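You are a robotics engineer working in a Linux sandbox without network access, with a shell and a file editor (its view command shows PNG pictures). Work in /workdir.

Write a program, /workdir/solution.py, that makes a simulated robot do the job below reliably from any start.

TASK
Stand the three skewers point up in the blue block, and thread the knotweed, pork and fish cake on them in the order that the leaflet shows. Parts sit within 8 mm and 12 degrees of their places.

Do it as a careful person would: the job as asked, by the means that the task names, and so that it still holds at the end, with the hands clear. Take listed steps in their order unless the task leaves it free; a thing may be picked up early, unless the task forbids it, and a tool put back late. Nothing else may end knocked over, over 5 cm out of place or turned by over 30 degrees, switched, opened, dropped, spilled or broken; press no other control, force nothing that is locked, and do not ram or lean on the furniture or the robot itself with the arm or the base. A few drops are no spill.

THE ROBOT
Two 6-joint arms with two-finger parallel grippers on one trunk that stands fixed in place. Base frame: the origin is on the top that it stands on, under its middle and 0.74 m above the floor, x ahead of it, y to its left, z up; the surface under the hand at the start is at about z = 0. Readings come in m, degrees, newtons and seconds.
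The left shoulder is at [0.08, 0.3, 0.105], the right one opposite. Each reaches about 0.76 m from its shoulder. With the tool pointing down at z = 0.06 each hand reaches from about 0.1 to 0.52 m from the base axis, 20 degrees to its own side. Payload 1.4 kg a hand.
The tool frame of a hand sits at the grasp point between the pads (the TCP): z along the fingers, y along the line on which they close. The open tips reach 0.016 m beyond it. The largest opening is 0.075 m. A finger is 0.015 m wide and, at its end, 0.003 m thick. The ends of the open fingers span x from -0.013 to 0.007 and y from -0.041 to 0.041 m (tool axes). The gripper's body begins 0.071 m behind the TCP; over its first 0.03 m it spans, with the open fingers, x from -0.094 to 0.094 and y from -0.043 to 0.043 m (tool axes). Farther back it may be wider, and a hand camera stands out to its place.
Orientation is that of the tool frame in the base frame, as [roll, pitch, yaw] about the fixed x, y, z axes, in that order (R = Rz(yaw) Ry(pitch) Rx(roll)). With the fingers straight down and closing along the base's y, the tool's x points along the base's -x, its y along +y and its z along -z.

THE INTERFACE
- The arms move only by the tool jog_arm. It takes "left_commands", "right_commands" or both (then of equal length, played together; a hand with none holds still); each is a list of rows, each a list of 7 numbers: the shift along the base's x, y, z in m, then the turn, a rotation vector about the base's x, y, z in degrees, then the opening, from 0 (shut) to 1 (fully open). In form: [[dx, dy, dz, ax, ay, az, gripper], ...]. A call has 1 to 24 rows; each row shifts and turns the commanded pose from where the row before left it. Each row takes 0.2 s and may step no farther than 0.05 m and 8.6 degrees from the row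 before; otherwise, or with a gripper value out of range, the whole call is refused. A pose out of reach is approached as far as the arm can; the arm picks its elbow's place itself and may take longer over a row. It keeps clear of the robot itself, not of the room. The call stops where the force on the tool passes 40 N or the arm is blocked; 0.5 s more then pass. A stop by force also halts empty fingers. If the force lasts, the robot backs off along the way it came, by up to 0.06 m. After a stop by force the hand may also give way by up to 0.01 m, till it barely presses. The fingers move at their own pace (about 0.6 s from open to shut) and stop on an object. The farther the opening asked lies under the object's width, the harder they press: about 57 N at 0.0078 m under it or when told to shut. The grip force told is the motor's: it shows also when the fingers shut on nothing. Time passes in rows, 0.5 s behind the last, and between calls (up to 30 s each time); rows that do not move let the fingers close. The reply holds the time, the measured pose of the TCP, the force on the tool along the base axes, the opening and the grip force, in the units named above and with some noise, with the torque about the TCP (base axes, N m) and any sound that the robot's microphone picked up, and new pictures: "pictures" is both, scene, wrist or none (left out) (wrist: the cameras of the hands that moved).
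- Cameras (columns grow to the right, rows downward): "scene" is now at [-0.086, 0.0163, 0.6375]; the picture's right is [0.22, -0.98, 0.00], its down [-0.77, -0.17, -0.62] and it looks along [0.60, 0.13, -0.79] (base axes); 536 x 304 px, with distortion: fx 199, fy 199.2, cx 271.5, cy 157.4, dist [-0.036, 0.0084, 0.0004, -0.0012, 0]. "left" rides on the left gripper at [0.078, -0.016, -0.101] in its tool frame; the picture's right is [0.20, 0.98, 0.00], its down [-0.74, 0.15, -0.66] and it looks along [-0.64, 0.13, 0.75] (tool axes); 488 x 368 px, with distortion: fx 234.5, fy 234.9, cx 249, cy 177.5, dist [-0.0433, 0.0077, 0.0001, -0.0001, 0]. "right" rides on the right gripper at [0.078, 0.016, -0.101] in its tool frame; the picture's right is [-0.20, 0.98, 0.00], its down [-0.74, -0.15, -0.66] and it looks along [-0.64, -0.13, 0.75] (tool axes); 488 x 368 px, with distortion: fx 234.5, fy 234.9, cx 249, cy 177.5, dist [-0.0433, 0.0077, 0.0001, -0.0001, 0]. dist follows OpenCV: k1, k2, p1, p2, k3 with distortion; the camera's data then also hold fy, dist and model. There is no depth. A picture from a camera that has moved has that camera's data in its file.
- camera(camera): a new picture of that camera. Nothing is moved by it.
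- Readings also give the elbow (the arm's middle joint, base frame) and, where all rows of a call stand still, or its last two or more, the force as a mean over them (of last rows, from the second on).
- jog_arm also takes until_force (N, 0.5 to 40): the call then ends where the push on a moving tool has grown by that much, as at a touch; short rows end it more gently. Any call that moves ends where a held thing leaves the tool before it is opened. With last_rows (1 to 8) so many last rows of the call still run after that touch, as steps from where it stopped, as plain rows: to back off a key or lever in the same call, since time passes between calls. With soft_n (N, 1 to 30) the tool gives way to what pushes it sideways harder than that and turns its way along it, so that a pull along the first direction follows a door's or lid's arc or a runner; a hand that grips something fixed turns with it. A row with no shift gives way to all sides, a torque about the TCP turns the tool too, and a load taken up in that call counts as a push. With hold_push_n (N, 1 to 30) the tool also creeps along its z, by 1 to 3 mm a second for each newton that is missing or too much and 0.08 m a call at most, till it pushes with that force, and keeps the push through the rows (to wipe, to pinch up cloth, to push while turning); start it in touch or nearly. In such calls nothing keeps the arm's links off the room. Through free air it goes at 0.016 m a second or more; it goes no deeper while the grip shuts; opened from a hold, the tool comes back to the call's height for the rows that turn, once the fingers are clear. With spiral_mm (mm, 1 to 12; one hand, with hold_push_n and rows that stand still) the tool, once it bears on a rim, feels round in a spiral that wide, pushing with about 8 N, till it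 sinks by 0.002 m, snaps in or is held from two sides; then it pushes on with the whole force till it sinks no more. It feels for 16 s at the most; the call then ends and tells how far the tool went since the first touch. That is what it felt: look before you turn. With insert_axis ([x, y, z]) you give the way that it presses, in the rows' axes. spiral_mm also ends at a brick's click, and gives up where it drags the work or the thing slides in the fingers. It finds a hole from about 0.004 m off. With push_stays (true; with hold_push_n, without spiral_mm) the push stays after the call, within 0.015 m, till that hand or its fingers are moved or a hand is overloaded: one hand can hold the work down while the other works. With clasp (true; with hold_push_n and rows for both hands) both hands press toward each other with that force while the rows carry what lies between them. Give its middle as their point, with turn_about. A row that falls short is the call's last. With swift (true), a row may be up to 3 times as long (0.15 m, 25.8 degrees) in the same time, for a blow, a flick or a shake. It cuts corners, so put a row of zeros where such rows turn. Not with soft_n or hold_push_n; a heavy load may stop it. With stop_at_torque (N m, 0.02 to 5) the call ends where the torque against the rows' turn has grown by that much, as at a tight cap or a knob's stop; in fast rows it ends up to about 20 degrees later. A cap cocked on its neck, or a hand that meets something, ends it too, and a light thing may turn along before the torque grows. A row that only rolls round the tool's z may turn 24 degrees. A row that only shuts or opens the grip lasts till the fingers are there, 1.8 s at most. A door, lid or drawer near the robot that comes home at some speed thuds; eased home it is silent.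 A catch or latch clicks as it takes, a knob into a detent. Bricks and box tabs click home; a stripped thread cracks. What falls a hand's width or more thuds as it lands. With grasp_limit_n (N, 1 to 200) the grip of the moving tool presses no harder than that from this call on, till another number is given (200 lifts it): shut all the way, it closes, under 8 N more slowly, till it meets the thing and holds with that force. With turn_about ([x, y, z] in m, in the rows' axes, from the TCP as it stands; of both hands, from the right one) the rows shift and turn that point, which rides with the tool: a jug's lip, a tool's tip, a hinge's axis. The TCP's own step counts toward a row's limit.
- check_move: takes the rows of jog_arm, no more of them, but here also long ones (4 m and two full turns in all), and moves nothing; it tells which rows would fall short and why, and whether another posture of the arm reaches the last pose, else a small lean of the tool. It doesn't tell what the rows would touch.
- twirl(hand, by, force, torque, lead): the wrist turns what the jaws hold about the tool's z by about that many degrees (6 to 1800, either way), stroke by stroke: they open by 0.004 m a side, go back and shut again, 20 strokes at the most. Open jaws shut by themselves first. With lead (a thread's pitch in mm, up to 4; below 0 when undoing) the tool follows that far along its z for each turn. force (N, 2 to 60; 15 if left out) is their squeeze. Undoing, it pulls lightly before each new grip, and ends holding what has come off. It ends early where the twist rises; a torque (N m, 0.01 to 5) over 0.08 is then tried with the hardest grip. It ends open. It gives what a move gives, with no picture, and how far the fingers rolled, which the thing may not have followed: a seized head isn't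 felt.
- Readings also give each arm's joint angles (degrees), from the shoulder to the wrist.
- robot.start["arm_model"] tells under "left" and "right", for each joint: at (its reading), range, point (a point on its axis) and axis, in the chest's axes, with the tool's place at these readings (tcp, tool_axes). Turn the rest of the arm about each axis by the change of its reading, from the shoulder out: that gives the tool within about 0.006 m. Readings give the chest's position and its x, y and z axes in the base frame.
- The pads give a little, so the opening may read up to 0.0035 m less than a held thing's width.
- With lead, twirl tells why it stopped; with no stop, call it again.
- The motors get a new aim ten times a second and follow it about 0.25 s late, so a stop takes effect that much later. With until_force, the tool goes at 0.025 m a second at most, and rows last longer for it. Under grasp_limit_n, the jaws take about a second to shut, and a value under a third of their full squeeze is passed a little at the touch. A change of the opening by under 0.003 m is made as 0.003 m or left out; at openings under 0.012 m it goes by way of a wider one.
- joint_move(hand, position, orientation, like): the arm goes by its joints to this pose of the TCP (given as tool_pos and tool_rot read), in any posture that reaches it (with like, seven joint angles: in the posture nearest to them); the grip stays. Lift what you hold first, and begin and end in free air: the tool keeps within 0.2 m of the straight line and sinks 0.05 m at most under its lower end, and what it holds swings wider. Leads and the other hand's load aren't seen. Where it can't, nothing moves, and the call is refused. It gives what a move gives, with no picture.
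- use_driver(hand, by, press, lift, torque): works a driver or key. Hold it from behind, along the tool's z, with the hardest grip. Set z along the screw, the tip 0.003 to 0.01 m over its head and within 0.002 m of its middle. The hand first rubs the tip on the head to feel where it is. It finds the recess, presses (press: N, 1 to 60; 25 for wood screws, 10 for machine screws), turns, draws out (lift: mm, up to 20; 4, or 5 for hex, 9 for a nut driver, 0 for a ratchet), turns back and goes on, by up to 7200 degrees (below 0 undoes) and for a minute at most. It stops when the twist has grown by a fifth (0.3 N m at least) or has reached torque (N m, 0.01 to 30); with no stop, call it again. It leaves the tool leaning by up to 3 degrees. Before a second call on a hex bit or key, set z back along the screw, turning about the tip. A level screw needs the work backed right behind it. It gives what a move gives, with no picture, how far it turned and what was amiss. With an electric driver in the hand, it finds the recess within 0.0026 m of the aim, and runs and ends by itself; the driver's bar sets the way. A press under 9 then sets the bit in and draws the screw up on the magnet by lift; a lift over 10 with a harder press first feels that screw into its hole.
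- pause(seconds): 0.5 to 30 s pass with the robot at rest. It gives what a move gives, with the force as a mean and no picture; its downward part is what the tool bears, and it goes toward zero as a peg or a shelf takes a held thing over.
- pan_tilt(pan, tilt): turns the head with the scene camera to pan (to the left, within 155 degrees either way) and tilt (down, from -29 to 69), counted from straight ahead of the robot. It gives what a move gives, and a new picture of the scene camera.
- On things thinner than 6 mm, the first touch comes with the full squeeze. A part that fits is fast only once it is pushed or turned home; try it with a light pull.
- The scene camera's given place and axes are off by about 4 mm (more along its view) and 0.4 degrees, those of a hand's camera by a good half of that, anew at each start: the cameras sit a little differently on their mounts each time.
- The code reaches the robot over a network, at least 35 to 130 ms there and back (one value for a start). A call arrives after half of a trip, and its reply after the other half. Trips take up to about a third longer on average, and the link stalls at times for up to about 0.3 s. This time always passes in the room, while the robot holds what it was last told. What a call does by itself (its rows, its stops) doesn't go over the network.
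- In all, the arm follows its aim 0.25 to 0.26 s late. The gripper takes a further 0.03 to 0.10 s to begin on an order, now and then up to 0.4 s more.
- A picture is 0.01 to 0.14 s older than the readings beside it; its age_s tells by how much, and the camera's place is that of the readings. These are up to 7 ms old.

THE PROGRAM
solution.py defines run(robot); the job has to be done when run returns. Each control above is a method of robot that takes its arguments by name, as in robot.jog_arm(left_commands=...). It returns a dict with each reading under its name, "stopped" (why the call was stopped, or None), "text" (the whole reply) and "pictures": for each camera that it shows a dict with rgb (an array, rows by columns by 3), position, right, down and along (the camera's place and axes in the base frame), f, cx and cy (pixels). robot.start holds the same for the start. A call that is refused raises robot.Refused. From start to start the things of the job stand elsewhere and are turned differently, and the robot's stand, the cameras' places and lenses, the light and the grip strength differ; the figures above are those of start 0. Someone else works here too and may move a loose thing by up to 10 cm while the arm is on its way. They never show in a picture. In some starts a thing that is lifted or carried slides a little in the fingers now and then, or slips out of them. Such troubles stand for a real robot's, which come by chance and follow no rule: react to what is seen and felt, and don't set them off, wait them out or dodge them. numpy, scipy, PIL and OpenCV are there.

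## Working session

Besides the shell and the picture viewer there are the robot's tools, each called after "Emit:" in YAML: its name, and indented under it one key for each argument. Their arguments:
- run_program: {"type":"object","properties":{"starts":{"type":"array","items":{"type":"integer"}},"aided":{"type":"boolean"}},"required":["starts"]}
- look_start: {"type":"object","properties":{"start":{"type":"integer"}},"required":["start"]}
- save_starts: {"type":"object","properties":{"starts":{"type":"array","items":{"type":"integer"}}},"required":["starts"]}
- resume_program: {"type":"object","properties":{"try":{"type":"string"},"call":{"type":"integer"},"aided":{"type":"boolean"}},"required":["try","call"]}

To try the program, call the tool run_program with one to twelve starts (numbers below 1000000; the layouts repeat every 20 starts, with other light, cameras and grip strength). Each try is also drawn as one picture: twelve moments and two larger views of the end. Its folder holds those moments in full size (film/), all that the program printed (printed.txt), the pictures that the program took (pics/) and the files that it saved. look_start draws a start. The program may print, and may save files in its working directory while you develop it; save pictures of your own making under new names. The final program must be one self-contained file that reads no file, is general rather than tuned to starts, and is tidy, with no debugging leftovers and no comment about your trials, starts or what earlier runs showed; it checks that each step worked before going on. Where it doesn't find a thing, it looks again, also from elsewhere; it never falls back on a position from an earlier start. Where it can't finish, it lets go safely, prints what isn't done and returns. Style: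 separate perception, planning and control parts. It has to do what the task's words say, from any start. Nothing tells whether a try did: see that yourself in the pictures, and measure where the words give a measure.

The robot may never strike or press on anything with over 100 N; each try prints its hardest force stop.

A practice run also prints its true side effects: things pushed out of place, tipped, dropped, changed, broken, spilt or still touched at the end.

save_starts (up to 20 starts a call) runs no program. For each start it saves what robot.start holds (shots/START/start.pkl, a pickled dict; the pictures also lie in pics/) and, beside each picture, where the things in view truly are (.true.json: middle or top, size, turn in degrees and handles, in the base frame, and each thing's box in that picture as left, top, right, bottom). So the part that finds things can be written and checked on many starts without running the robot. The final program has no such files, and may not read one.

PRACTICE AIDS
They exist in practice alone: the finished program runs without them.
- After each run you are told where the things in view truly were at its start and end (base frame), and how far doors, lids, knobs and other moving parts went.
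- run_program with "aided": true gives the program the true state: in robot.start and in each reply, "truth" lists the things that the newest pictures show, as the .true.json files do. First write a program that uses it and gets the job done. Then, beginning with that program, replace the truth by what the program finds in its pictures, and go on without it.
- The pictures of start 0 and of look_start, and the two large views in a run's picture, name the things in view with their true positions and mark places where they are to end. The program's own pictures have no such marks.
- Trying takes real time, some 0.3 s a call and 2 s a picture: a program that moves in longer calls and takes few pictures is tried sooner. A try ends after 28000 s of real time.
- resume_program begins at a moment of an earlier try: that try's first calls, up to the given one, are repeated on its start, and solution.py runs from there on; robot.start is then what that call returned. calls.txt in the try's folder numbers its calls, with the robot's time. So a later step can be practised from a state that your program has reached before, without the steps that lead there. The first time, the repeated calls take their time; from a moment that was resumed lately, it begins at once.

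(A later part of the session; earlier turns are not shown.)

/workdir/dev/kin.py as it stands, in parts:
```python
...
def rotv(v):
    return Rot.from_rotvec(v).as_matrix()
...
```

Emit:
run_program:
  starts: [0]
  aided: true

```text
start 0: the program ran to its end; ended at 46 s after 44 calls; force stops 0; side effects: none; picture: runs/003_start0/film.png
truly, at the start (base frame, m): blue skewer block middle [0.259, -0.026, 0.02], turned 24.0 degrees; bamboo skewer middle [0.28, 0.093, 0.081], turned -90.0 degrees; bamboo skewer middle [0.33, 0.092, 0.081], turned -90.0 degrees; bamboo skewer middle [0.38, 0.092, 0.081], turned -90.0 degrees; pork roll middle [0.283, -0.243, 0.012], turned -85.0 degrees; knotweed ring middle [0.267, 0.317, 0.013], turned -81.0 degrees; pork roll middle [0.288, -0.295, 0.012], turned -85.0 degrees; knotweed ring middle [0.275, 0.266, 0.013], turned -81.0 degrees; knotweed ring middle [0.284, 0.215, 0.013], turned -81.0 degrees; fish cake ring middle [0.347, -0.238, 0.012], turned -85.0 degrees; knotweed ring middle [0.33, 0.328, 0.013], turned -81.0 degrees; pork roll middle [0.302, -0.363, 0.012], turned 35.0 degrees; fish cake ring middle [0.375, -0.295, 0.012], turned -177.0 degrees; knotweed ring middle [0.338, 0.276, 0.013], turned -81.0 degrees; fish cake ring middle [0.334, -0.303, 0.012], turned 174.0 degrees; knotweed ring middle [0.309, 0.249, 0.01], turned 167.0 degrees
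truly, at the end (base frame, m): blue skewer block middle [0.259, -0.026, 0.02], turned 24.0 degrees; bamboo skewer middle [0.28, 0.093, 0.081], turned -90.0 degrees; bamboo skewer middle [0.33, 0.092, 0.081], turned -90.0 degrees; bamboo skewer middle [0.38, 0.092, 0.081], turned -90.0 degrees; pork roll middle [0.283, -0.243, 0.012], turned -85.0 degrees; knotweed ring middle [0.267, 0.317, 0.013], turned -81.0 degrees; pork roll middle [0.288, -0.295, 0.012], turned -85.0 degrees; knotweed ring middle [0.275, 0.266, 0.013], turned -81.0 degrees; knotweed ring middle [0.284, 0.215, 0.013], turned -81.0 degrees; fish cake ring middle [0.347, -0.238, 0.012], turned -85.0 degrees; knotweed ring middle [0.33, 0.328, 0.013], turned -81.0 degrees; pork roll middle [0.302, -0.363, 0.012], turned 35.0 degrees; fish cake ring middle [0.375, -0.295, 0.012], turned -177.0 degrees; knotweed ring middle [0.338, 0.276, 0.013], turned -81.0 degrees; fish cake ring middle [0.334, -0.303, 0.012], turned 174.0 degrees; knotweed ring middle [0.309, 0.249, 0.01], turned 167.0 degrees
 a turn about the tool's z of: [130.0, -120.0]
chest position: [-0.0, 0.0001, 0.1051]
chest axes: [[1.0, 0.0, 0.0], [0.0, 1.0, 0.0], [0.0, 0.0, 1.0]]
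head pan, tilt: [12.4, 52.0]
[{'name': 'blue skewer block', 'centre': [0.259, -0.026, 0.02], 'size': [0.2, 0.072, 0.04], 'yaw': 24.0, 'tilt': 0, 'foot_top_z': [0.0, 0.04]}, {'name': 'bamboo skewer', 'centre': [0.28, 0.093, 0.081], 'size': [0.01, 0.004, 0.15], 'yaw': -90.0, 'tilt': 2, 'foot_top_z': [0.006, 0.156]}, {'name': 'bamboo skewer', 'centre': [0.33, 0.092, 0.081], 'size': [0.01, 0.004, 0.15], 'yaw': -90.0, 'tilt': 2, 'foot_top_z': [0.006, 0.156]}, {'name': 'bamboo skewer', 'centre': [0.38, 0.092, 0.081], 'size': [0.01, 0.004, 0.15], 'yaw': -90.0, 'tilt': 2, 'foot_top_z': [0.006, 0.156]}, {'name': 'pork roll', 'centre': [0.283, -0.243, 0.012], 'size': [0.027, 0.027, 0.022], 'yaw': -85.0, 'tilt': 0, 'foot_top_z': [0.001, 0.023]}, {'name': 'knotweed ring', 'centre': [0.267, 0.317, 0.013], 'size': [0.018, 0.018, 0.024], 'yaw': -81.0, 'tilt': 0, 'foot_top_z': [0.001, 0.025]}, {'name': 'pork roll', 'centre': [0.288, -0.295, 0.012], 'size': [0.027, 0.027, 0.022], 'yaw': -85.0, 'tilt': 0, 'foot_top_z': [0.001, 0.023]}, {'name': 'knotweed ring', 'centre': [0.275, 0.266, 0.013], 'size': [0.018, 0.018, 0.024], 'yaw': -81.0, 'tilt': 0, 'foot_top_z': [0.001, 0.025]}, {'name': 'knotweed ring', 'centre': [0.284, 0.215, 0.013], 'size': [0.018, 0.018, 0.024], 'yaw': -81.0, 'tilt': 0, 'foot_top_z': [0.001, 0.025]}, {'name': 'fish cake ring', 'centre': [0.347, -0.238, 0.012], 'size': [0.023, 0.023, 0.022], 'yaw': -85.0, 'tilt': 0, 'foot_top_z': [0.001, 0.023]}, {'name': 'knotweed ring', 'centre': [0.33, 0.328, 0.013], 'size': [0.018, 0.018, 0.024], 'yaw': -81.0, 'tilt': 0, 'foot_top_z': [0.001, 0.025]}, {'name': 'pork roll', 'centre': [0.302, -0.363, 0.012], 'size': [0.027, 0.027, 0.022], 'yaw': 35.0, 'tilt': 0, 'foot_top_z': [0.001, 0.023]}, {'name': 'fish cake ring', 'centre': [0.375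, -0.295, 0.012], 'size': [0.023, 0.023, 0.022], 'yaw': -177.0, 'tilt': 0, 'foot_top_z': [0.001, 0.023]}, {'name': 'knotweed ring', 'centre': [0.338, 0.276, 0.013], 'size': [0.018, 0.018, 0.024], 'yaw': -81.0, 'tilt': 0, 'foot_top_z': [0.001, 0.025]}, {'name': 'fish cake ring', 'centre': [0.334, -0.303, 0.012], 'size': [0.023, 0.023, 0.022], 'yaw': 174.0, 'tilt': 0, 'foot_top_z': [0.001, 0.023]}, {'name': 'knotweed ring', 'centre': [0.309, 0.249, 0.01], 'size': [0.018, 0.018, 0.024], 'yaw': 167.0, 'tilt': 90, 'foot_top_z': [0.001, 0.019]}]
```

```bash
cd /workdir; ls runs/003_start0 runs/003_start0/*/; cut -c1-600 runs/003_start0/printed.txt | head -120; cat runs/003_start0/calls.txt | head -8
```

```text
runs/003_start0:
calls.txt
film
film.png
pics
printed.txt
solution.py

runs/003_start0/film/:
00_0s.png
01_6s.png
02_12s.png
03_12s.png
04_18s.png
05_20s.png
06_25s.png
07_30s.png
08_36s.png
09_36s.png
10_42s.png
11_46s.png

runs/003_start0/pics/:
000_left.json
000_left.png
000_right.json
000_right.png
000_scene.json
000_scene.png
001_left.json
001_left.png
002_right.json
002_right.png
003_right.json
003_right.png
004_right.json
004_right.png
006_right.json
006_right.png
007_right.json
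007_right.png
008_right.json
008_right.png
009_right.json
009_right.png
011_left.json
011_left.png
012_left.json
012_left.png
013_left.json
013_left.png
014_left.json
014_left.png
016_right.json
016_right.png
016_scene.json
016_scene.png
017_left.json
017_left.png
019_left.json
019_left.png
051_left.json
051_left.png
/workdir/runs/003_start0 ['.link', 'solution.py', 'printed.txt', 'pics'] True ['Refused', '__class__', '__delattr__', '__dict__', '__dir__', '__doc__', '__eq__', '__firstlineno__', '__format__', '__ge__', '__getattr__', '__getattribute__', '__getstate__', '__gt__', '__hash__', '__init__', '__init_subclass__', '__le__', '__lt__', '__module__', '__ne__', '__new__', '__reduce__', '__reduce_ex__', '__repr__', '__setattr__', '__sizeof__', '__static_attributes__', '__str__', '__subclasshook__', '__weakref__', '_answer', '_n', 'start']
left t 1.6 err [1.6 0.4 1. ] [ 0.1882  0.0997 -0.1318] None [1.4, -0.5, 1.1] [ -7.5 -12.3   0.   97.8  74.7  87.6  -7.2]
time_s: 1.6
left_tool_pos: [0.3016, 0.3304, 0.201]
left_tool_rot: [179.8, 19.9, 179.8]
left_wrist_force: [1.4, -0.5, 1.1]
left_ft_torque: [0.03, 0.0, 0.02]
left_opening: 0.0751
left_grasp_force: 0.0
left_joint angles: [-7.5, -12.3, 0.0, 97.8, 74.7, 87.6, -7.2]
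left_elbow: [0.0242, 0.295, 0.3629]
right_tool_pos: [0.3992, -0.2968, 0.1271]
right_tool_rot: [179.8, -1.1, -179.9]
right_wrist_force: [0.0, 0.6, -0.3]
right_ft_torque: [0.02, 0.01, -0.02]
right_opening: 0.0751
right_grasp_force: 0.0
right_joint angles: [0.4, 26.2, 0.0, 72.0, 82.9, 89.8, 0.3]
right_elbow: [0.1958, -0.2991, 0.342]
left joints allow a turn about the tool's z of: [120.0, -130.0]
chest position: [-0.0, 0.0001, 0.1051]
chest axes: [[1.0, 0.0, 0.0], [0.0, 1.0, 0.0], [0.0, 0.0, 1.0]]
head pan, tilt: [12.4, 52.0]
dict_keys(['stopped', 'text', 'time_s', 'left_tool_pos', 'left_tool_rot', 'left_wrist_force', 'left_ft_torque', 'left_opening', 'left_grasp_force', 'left_joint angles', 'left_elbow', 'right_tool_pos', 'right_tool_rot', 'right_wrist_force', 'right_ft_torque', 'right_opening', 'right_grasp_force', 'right_joint angles', 'right_elbow', "left joints allow a turn about the tool's z of", 'chest position', 'chest axes', 'head pan, tilt', 'truth', 'pictures'])
right t 3.2 err [ 2.2  0.3 -0.9] [ 0.1871 -0.6002 -0.0306] None [-0.8, -0.3, -0.9] [ -0.1 -13.4   0.   99.2  73.6  89.8   0. ]
right t 5.0 err [-4.3 -0.3  0.9] [-0.32    0.8572  0.0866] None [-2.5, -3.4, -2.5] [ 32.1  -4.8   0.   95.3  57.4 102.3  18.4]
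right t 6.2 err [-0.4  0.4  0.7] [-0.0634 -0.2066  0.3425] None [0.4, 1.3, 0.2] [ 31.1   6.2   0.   91.5  50.  104.5  21.5]
right t 7.6 err [ 4.   0.7 -2. ] [-0.1001 -0.1915 -0.7575] None [-2.2, -1.0, -1.1] [ 16.4  -1.    0.   99.7  48.3 102.6  18.3]
right t 9.1 err [-1.1 -2.6  2.7] [0.3911 0.235  0.2861] None [2.9, 0.9, 1.8] [ 30.4   5.9   0.  104.9  36.9 103.8  21.3]
right t 10.9 err [-1.1  0.8 -0.6] [-0.0657 -0.6308 -0.1885] None [-0.6, 0.6, 0.3] [47.   1.3  0.  94.5 73.8 90.9  2. ]
right t 12.1 err [ 0.3 -0.7 -0.5] [0.  0.  0.1] None [-1.7, -2.4, -1.1] [50.3 23.6  0.  79.6 76.9 90.   5.2]
left t 13.9 err [-2.9  1.9 -0.8] [-0.1667  0.2371  0.4735] None [1.4, 0.5, 1.0] [ 25.2 -12.4   0.   99.4  68.5  85.8  -8.4]
left t 15.3 err [ 1.2 -1.4  1. ] [0.198  0.0949 0.0421] None [1.8, -0.4, 1.0] [ 28.4 -14.5   0.  121.2  48.9  85.2 -10.6]
left t 16.3 err [ 1.2 -0.8 -1.7] [-0.1534 -0.1283 -0.2   ] None [0.4, 1.0, -0.6] [ 34.5 -29.1   0.  134.   40.9  81.  -13. ]
left t 17.7 err [-2.   0.1 -1.6] [-0.1786 -0.2545 -0.5424] None [-0.7, 1.3, -2.5] [ 34.7 -26.7   0.  112.   60.5  81.  -13. ]
right t 19.6 err [-0.3  2.  -0.1] [0.0339 0.5072 0.2857] None [-0.7, -1.9, -1.9] [ 54.7  -9.4   0.  100.1  54.6  92.1   3.8]
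left t 21.6 err [ 0.  -0.6  1.3] [-0.1929  0.2003 -0.2514] None [-1.3, -0.8, -2.2] [  0.  -14.6   0.   98.8  81.   89.8  -0.1]
left t 23.2 err [0.4 0.3 0.6] [ 0.501  -0.1974  0.6009] None [-1.5, 0.3, 0.2] [  4.3   1.5   0.  113.3  65.1  90.5   4.9]
[0.2905, 0.2803, 0.0806] [179.6, 0.2, -179.4] 24.0
[0.2905, 0.2803, 0.0806] [179.6, 0.2, -179.4] 24.8
[0.2905, 0.2803, 0.0806] [179.6, 0.2, -179.4] 25.6
[0.2904, 0.2799, 0.0796] [179.5, -0.1, -179.4]
[0.2913, 0.28, 0.0794] [179.5, -0.1, -179.4]
[0.2913, 0.28, 0.0794] [179.5, -0.1, -179.4]
[0.2927, 0.28, 0.0803] [179.5, 0.1, -179.4]
[0.2939, 0.2801, 0.0804] [179.5, 0.0, -179.4]
[0.2954, 0.2798, 0.0809] [179.5, 0.2, -179.4]
[0.297, 0.2807, 0.081] [179.5, 0.2, -179.2]
[0.2974, 0.2794, 0.0802] [179.5, -0.1, -179.4]
[0.2975, 0.2802, 0.0803] [179.5, 0.0, -179.3]
[0.2976, 0.2811, 0.0801] [179.5, 0.0, -179.3]
[0.2978, 0.2824, 0.0799] [179.5, 0.0, -179.3]
[0.2979, 0.283, 0.08] [179.5, 0.0, -179.3]
[0.2977, 0.2846, 0.0802] [179.5, 0.0, -179.3]
[0.2978, 0.285, 0.0802] [179.5, 0.0, -179.3]
[0.2981, 0.286, 0.08] [179.5, -0.1, -179.3]
[0.2977, 0.2868, 0.0802] [179.5, -0.1, -179.3]
[0.2972, 0.2869, 0.0804] [179.5, -0.2, -179.4]
[0.298, 0.2871, 0.0813] [179.5, -0.1, -179.3]
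[0.2971, 0.287, 0.0816] [179.5, -0.3, -179.4]
[0.2976, 0.2871, 0.083] [179.5, -0.2, -179.4]
[0.2969, 0.287, 0.0839] [179.5, -0.3, -179.4]
[0.2978, 0.2871, 0.0846] [179.5, -0.1, -179.4]
[0.2976, 0.2876, 0.0855] [179.5, -0.2, -179.3]
[0.2982, 0.2876, 0.0867] [179.5, -0.1, -179.3]
time_s: 46.1
left_tool_pos: [0.2983, 0.2879, 0.0875]
left_tool_rot: [179.5, -0.1, -179.4]
left_wrist_force: [-0.6, -0.8, -0.9]
left_mean force: [-0.61, -0.14, -0.47]
left_ft_torque: [0.0, 0.0, 0.03]
left_opening: 0.0
left_grasp_force: 43.5
left_joint angles: [2.7, 3.1, 0.0, 110.0, 67.0, 90.5, 3.3]
left_elbow: [0.0941, 0.298, 0.369]
right_tool_pos: [0.2498, -0.0382, 0.1998]
right_tool_rot: [179.5, 34.7, -129.9]
right_wrist_force: [-0.3, 0.7, 0.4]
right_mean force: [0.05, 0.09, 0.16]
right_ft_torque: [0.02, -0.01, 0.0]
right_opening: 0.0751
right_grasp_force: 0.0
right_joint angles: [54.7, -9.4, 0.0, 100.1, 54.6, 92.1, 3.8]
right_elbow: [0.047, -0.3191, 0.3651]
left joints allow a turn about the tool's z of: [130.0, -120.0]
chest position: [-0.0, 0.0001, 0.1051]
chest axes: [[1.0, 0.0, 0.0], [0.0, 1.0, 0.0], [0.0, 0.0, 1.0]]
head pan, tilt: [12.4, 52.0]
[{'name': 'blue skewer block', 'centre': [0.259, -0.026, 0.02], 'size': [0.2, 0.072, 0.04], 'yaw': 24.0, 'tilt': 0, 'foot_top_z': [0.0, 0.04]}, {'name': 'bamboo skewer', 'centre': [0.28, 0.093, 0.081], 'size': [0.01, 0.004, 0.15], 'yaw': -90.0, 'tilt': 2, 'foot_top_z': [0.006, 0.156]}, {'name': 'bamboo skewer', 'centre': [0.33, 0.092, 0.081], 'size': [0.01, 0.004, 0.15], 'yaw': -90.0, 'tilt': 2, 'foot_top_z': [0.006, 0.156]}, {'name': 'bamboo skewer', 'centre': [0.38, 0.092, 0.081], 'size': [0.01, 0.004, 0.15], 'yaw': -90.0, 'tilt': 2, 'foot_top_z': [0.006, 0.156]}, {'name': 'pork roll', 'cent
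1 1.6 s jog_arm
2 3.2 s jog_arm
3 5.0 s jog_arm
4 6.2 s jog_arm
5 7.6 s jog_arm
6 9.1 s jog_arm
7 10.9 s jog_arm
8 12.1 s jog_arm
```

View /workdir/runs/003_start0/film.png

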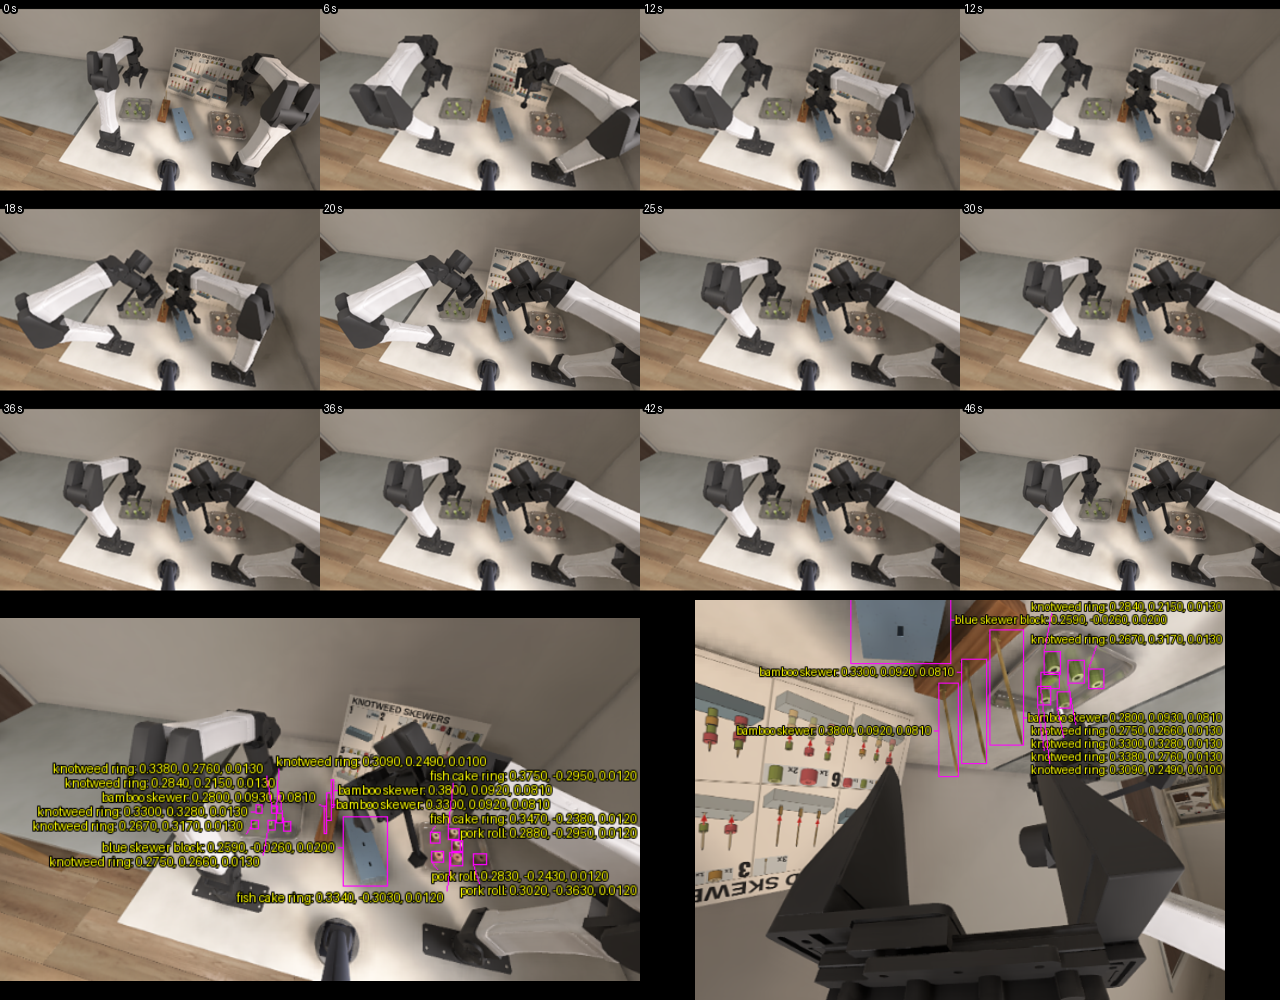

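```bash
cd /workdir; cat > dev/mont.py <<'EOF'
import sys,cv2,numpy as np,glob,os
def mont(files,out='/workdir/tmp/m.png',cols=3,scale=1.,crop=None,flip=True):
    ims=[]
    for f in files:
        im=cv2.imread(f) if isinstance(f,str) else f
        if crop is not None: im=im[crop[1]:crop[3],crop[0]:crop[2]]
        if flip and isinstance(f,str) and ('left' in f or 'right' in f): im=im[::-1,::-1]
        im=cv2.resize(im,None,fx=scale,fy=scale,interpolation=cv2.INTER_CUBIC if scale>1 else cv2.INTER_AREA)
        if isinstance(f,str): cv2.putText(im,os.path.basename(f)[:-4],(3,14),0,0.5,(0,255,255),1)
        ims.append(im)
    h=max(i.shape[0] for i in ims);w=max(i.shape[1] for i in ims)
    cols=min(cols,len(ims));rows=-(-len(ims)//cols)
    M=np.zeros((rows*h,cols*w,3),np.uint8)
    for k,im in enumerate(ims): M[k//cols*h:k//cols*h+im.shape[0],k%cols*w:k%cols*w+im.shape[1]]=im
    cv2.imwrite(out,M)
if __name__=='__main__':
    import argparse
    a=argparse.ArgumentParser();a.add_argument('f',nargs='+');a.add_argument('-c',type=int,default=3);a.add_argument('-s',type=float,default=1);a.add_argument('-o',default='/workdir/tmp/m.png');a.add_argument('--crop',type=int,nargs=4);a.add_argument('-n',action='store_true')
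    a=a.parse_args();mont(a.f,a.o,a.c,a.s,a.crop,not a.n)
EOF
cd runs/003_start0/pics; python3 /workdir/dev/mont.py 003_right.png 004_right.png 006_right.png 007_right.png -c 2 -s 2 -o /workdir/tmp/m0.png;  python3 /workdir/dev/mont.py 001_left.png 002_right.png 008_right.png 009_right.png 011_left.png 012_left.png 013_left.png 014_left.png 016_right.png 017_left.png 019_left.png 051_left.png -c 4 -o /workdir/tmp/m1.png
```

```text
(no output)
```

View /workdir/tmp/m0.png

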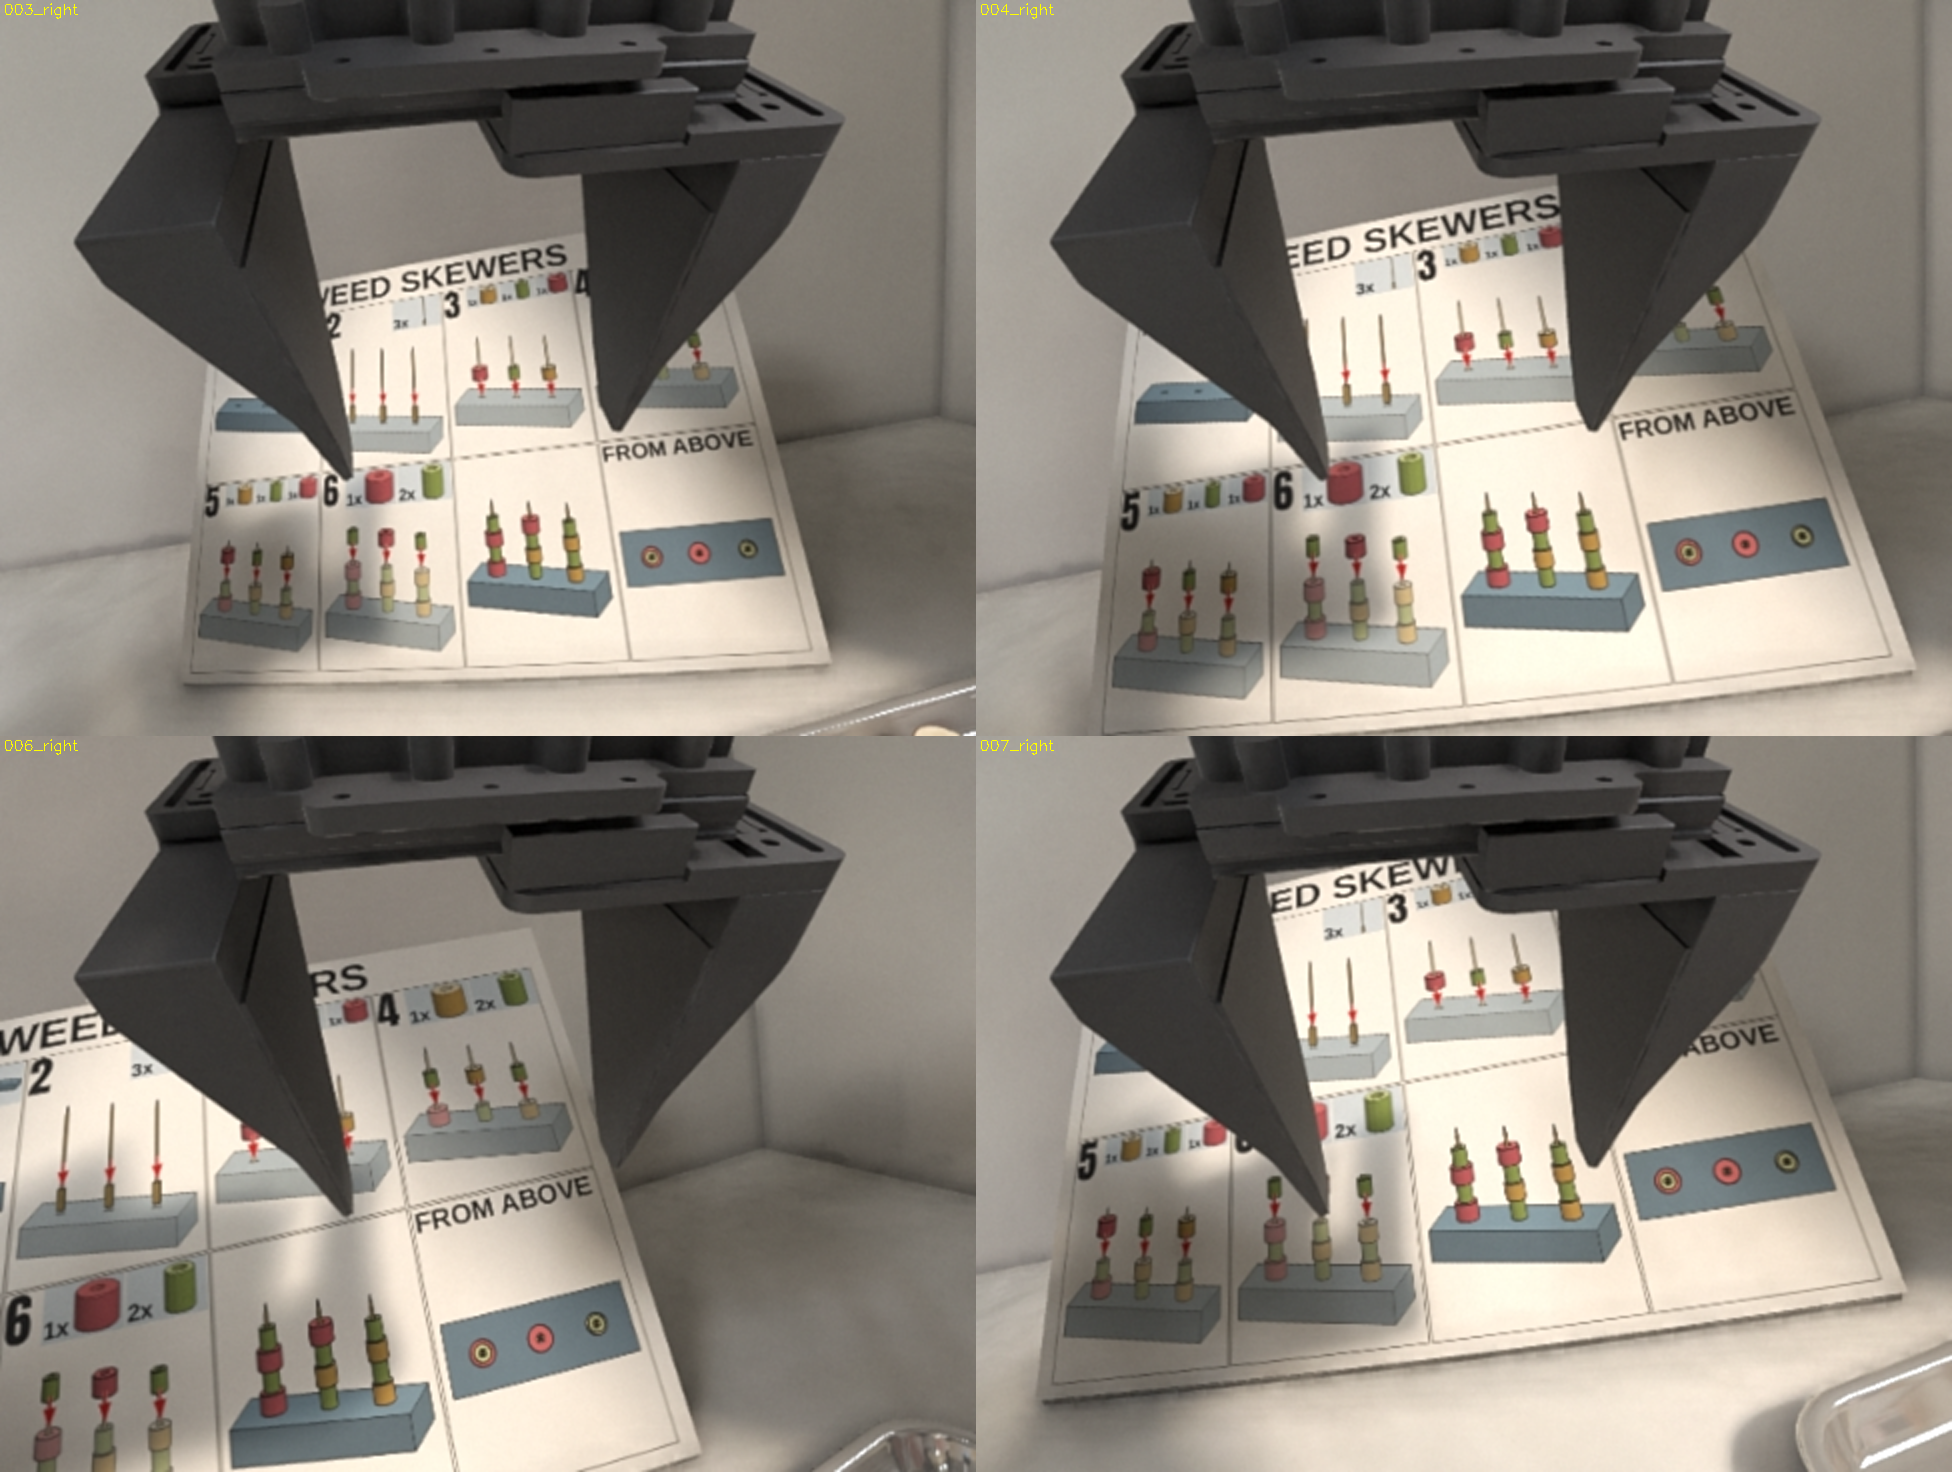

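View /workdir/tmp/m1.png

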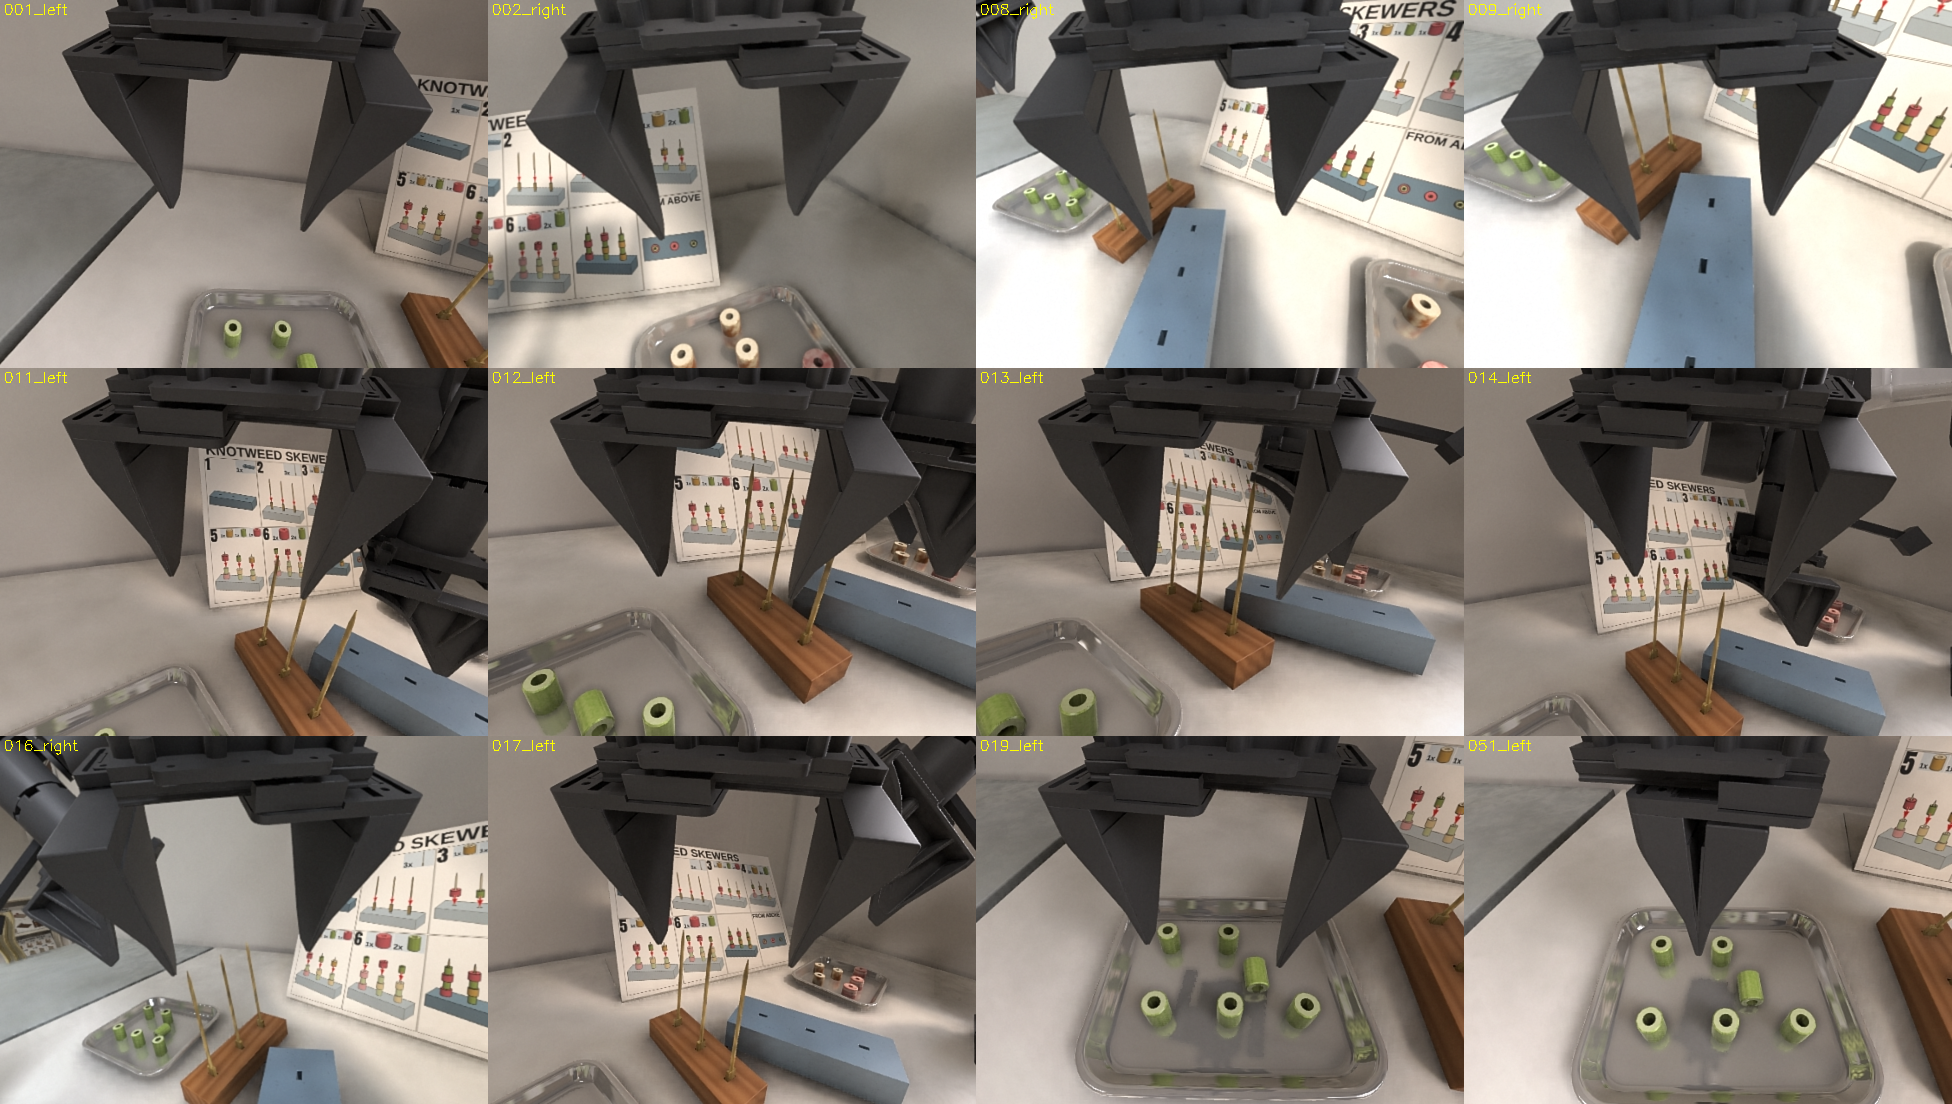

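```bash
cd /workdir/runs/003_start0/pics; python3 - <<'EOF'
import sys;sys.path.insert(0,'/workdir/dev')
from mont import *
def c(f,x,y,w,h,s):
    im=cv2.imread(f)[::-1,::-1][y:y+h,x:x+w]
    return cv2.resize(im,None,fx=s,fy=s,interpolation=cv2.INTER_CUBIC)
mont([c('012_left.png',210,80,170,260,4),c('013_left.png',150,90,170,260,4),c('009_right.png',160,108,170,260,4)],'/workdir/tmp/m0.png',3)
mont([c('051_left.png',150,180,220,150,5),c('016_scene.png',200,70,220,150,5)],'/workdir/tmp/m1.png',1)
EOF
```

```text
(no output)
```

View /workdir/tmp/m0.png

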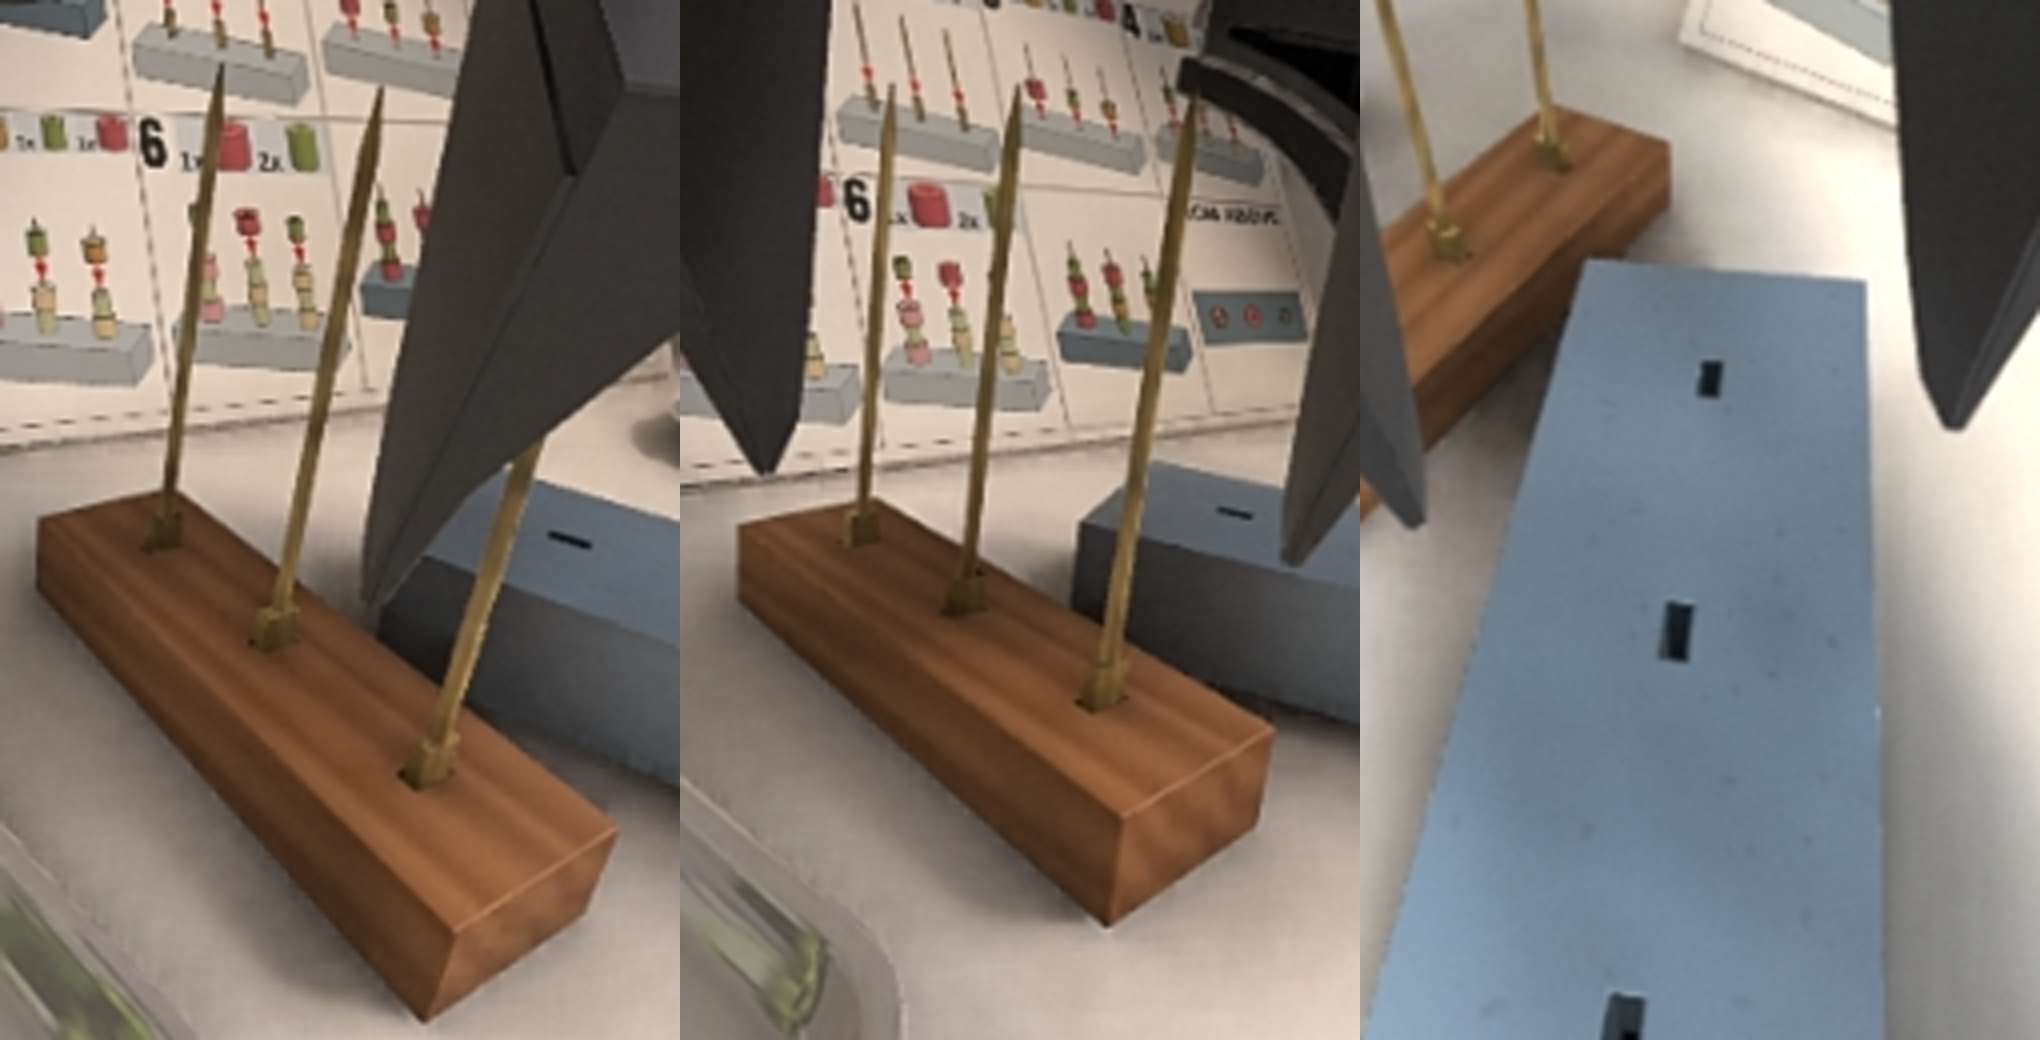

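View /workdir/tmp/m1.png

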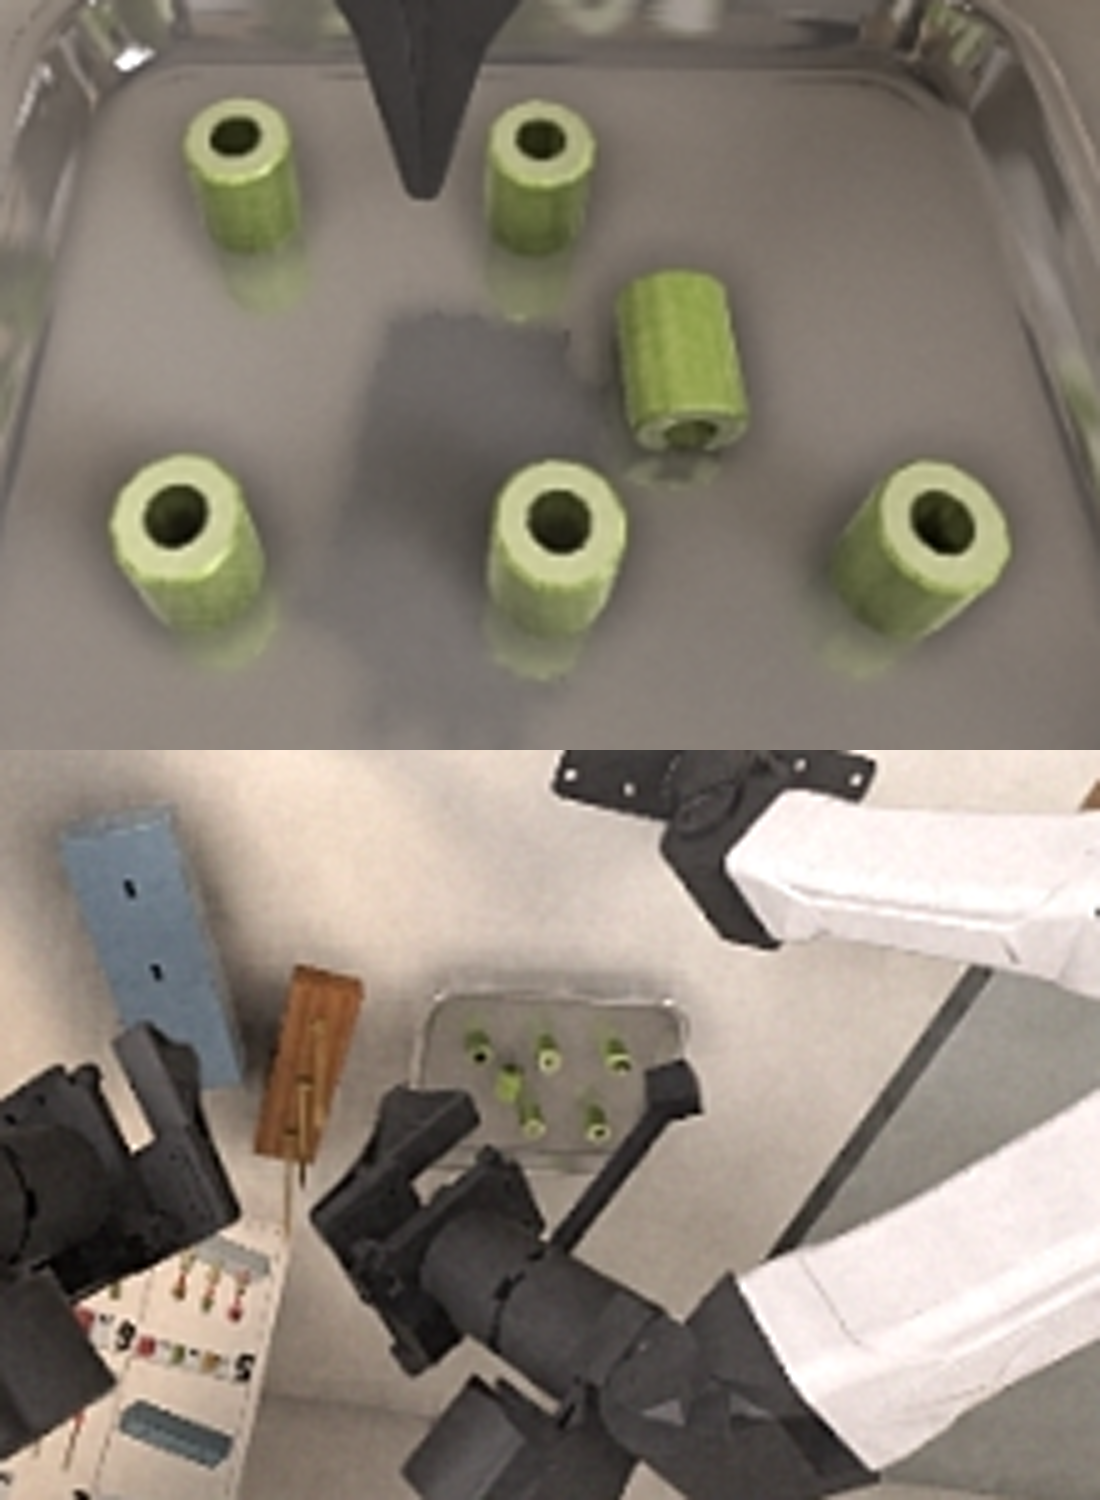

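```bash
cd /workdir/dev; cat > cam.py <<'EOF'
import numpy as np,cv2,json
from kin import *
class Cam:
    def __init__(s,d):
        s.p=np.array(d['position'],float);R=np.array([d['right'],d['down'],d['along']],float).T
        s.R=Rot.from_matrix(R).as_matrix();s.f=np.array([d['f'],d['fy']]);s.c=np.array([d['cx'],d['cy']]);s.d=np.array(d['dist'],float)
    def proj(s,X):
        x=(np.asarray(X,float)-s.p)@s.R;u=x[...,:2]/x[...,2:];r2=(u**2).sum(-1,keepdims=True);k1,k2,p1,p2,_=s.d
        xy=u[...,:1]*u[...,1:]
        ud=u*(1+k1*r2+k2*r2*r2)+np.concatenate([2*p1*xy+p2*(r2+2*u[...,:1]**2),p1*(r2+2*u[...,1:]**2)+2*p2*xy],-1)
        return ud*s.f+s.c
def box(c,size,yaw):
    S=np.array([[x,y,z] for z in(-1,1) for x,y in((-1,-1),(1,-1),(1,1),(-1,1))])*np.array(size)/2
    return S@rotv([0,0,np.radians(yaw)]).T+c
EOF
python3 - <<'EOF'
from cam import *
from mont import mont
T=json.load(open('../shots/0/pics/000_scene.true.json'))['things']
ims=[]
for n in ['008_right','009_right','016_right','012_left','013_left','017_left','019_left','001_left','002_right']:
    f='../runs/003_start0/pics/'+n
    c=Cam(json.load(open(f+'.json')));im=cv2.imread(f+'.png')
    for t in T:
        if 'block' in t['name']:
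            P=c.proj(box(t['centre'],t['size'],t['yaw']))
            cv2.polylines(im,[np.int32(P[4:])],True,(0,0,255),1)
        else:
            P=c.proj([[*t['centre'][:2],z] for z in t['foot_top_z']])
            cv2.polylines(im,[np.int32(P)],False,(0,0,255),1)
    ims.append(im[::-1,::-1].copy())
mont(ims,cols=3,scale=1.2)
EOF
```

```text
<stdin>:14: RuntimeWarning: invalid value encountered in cast
```

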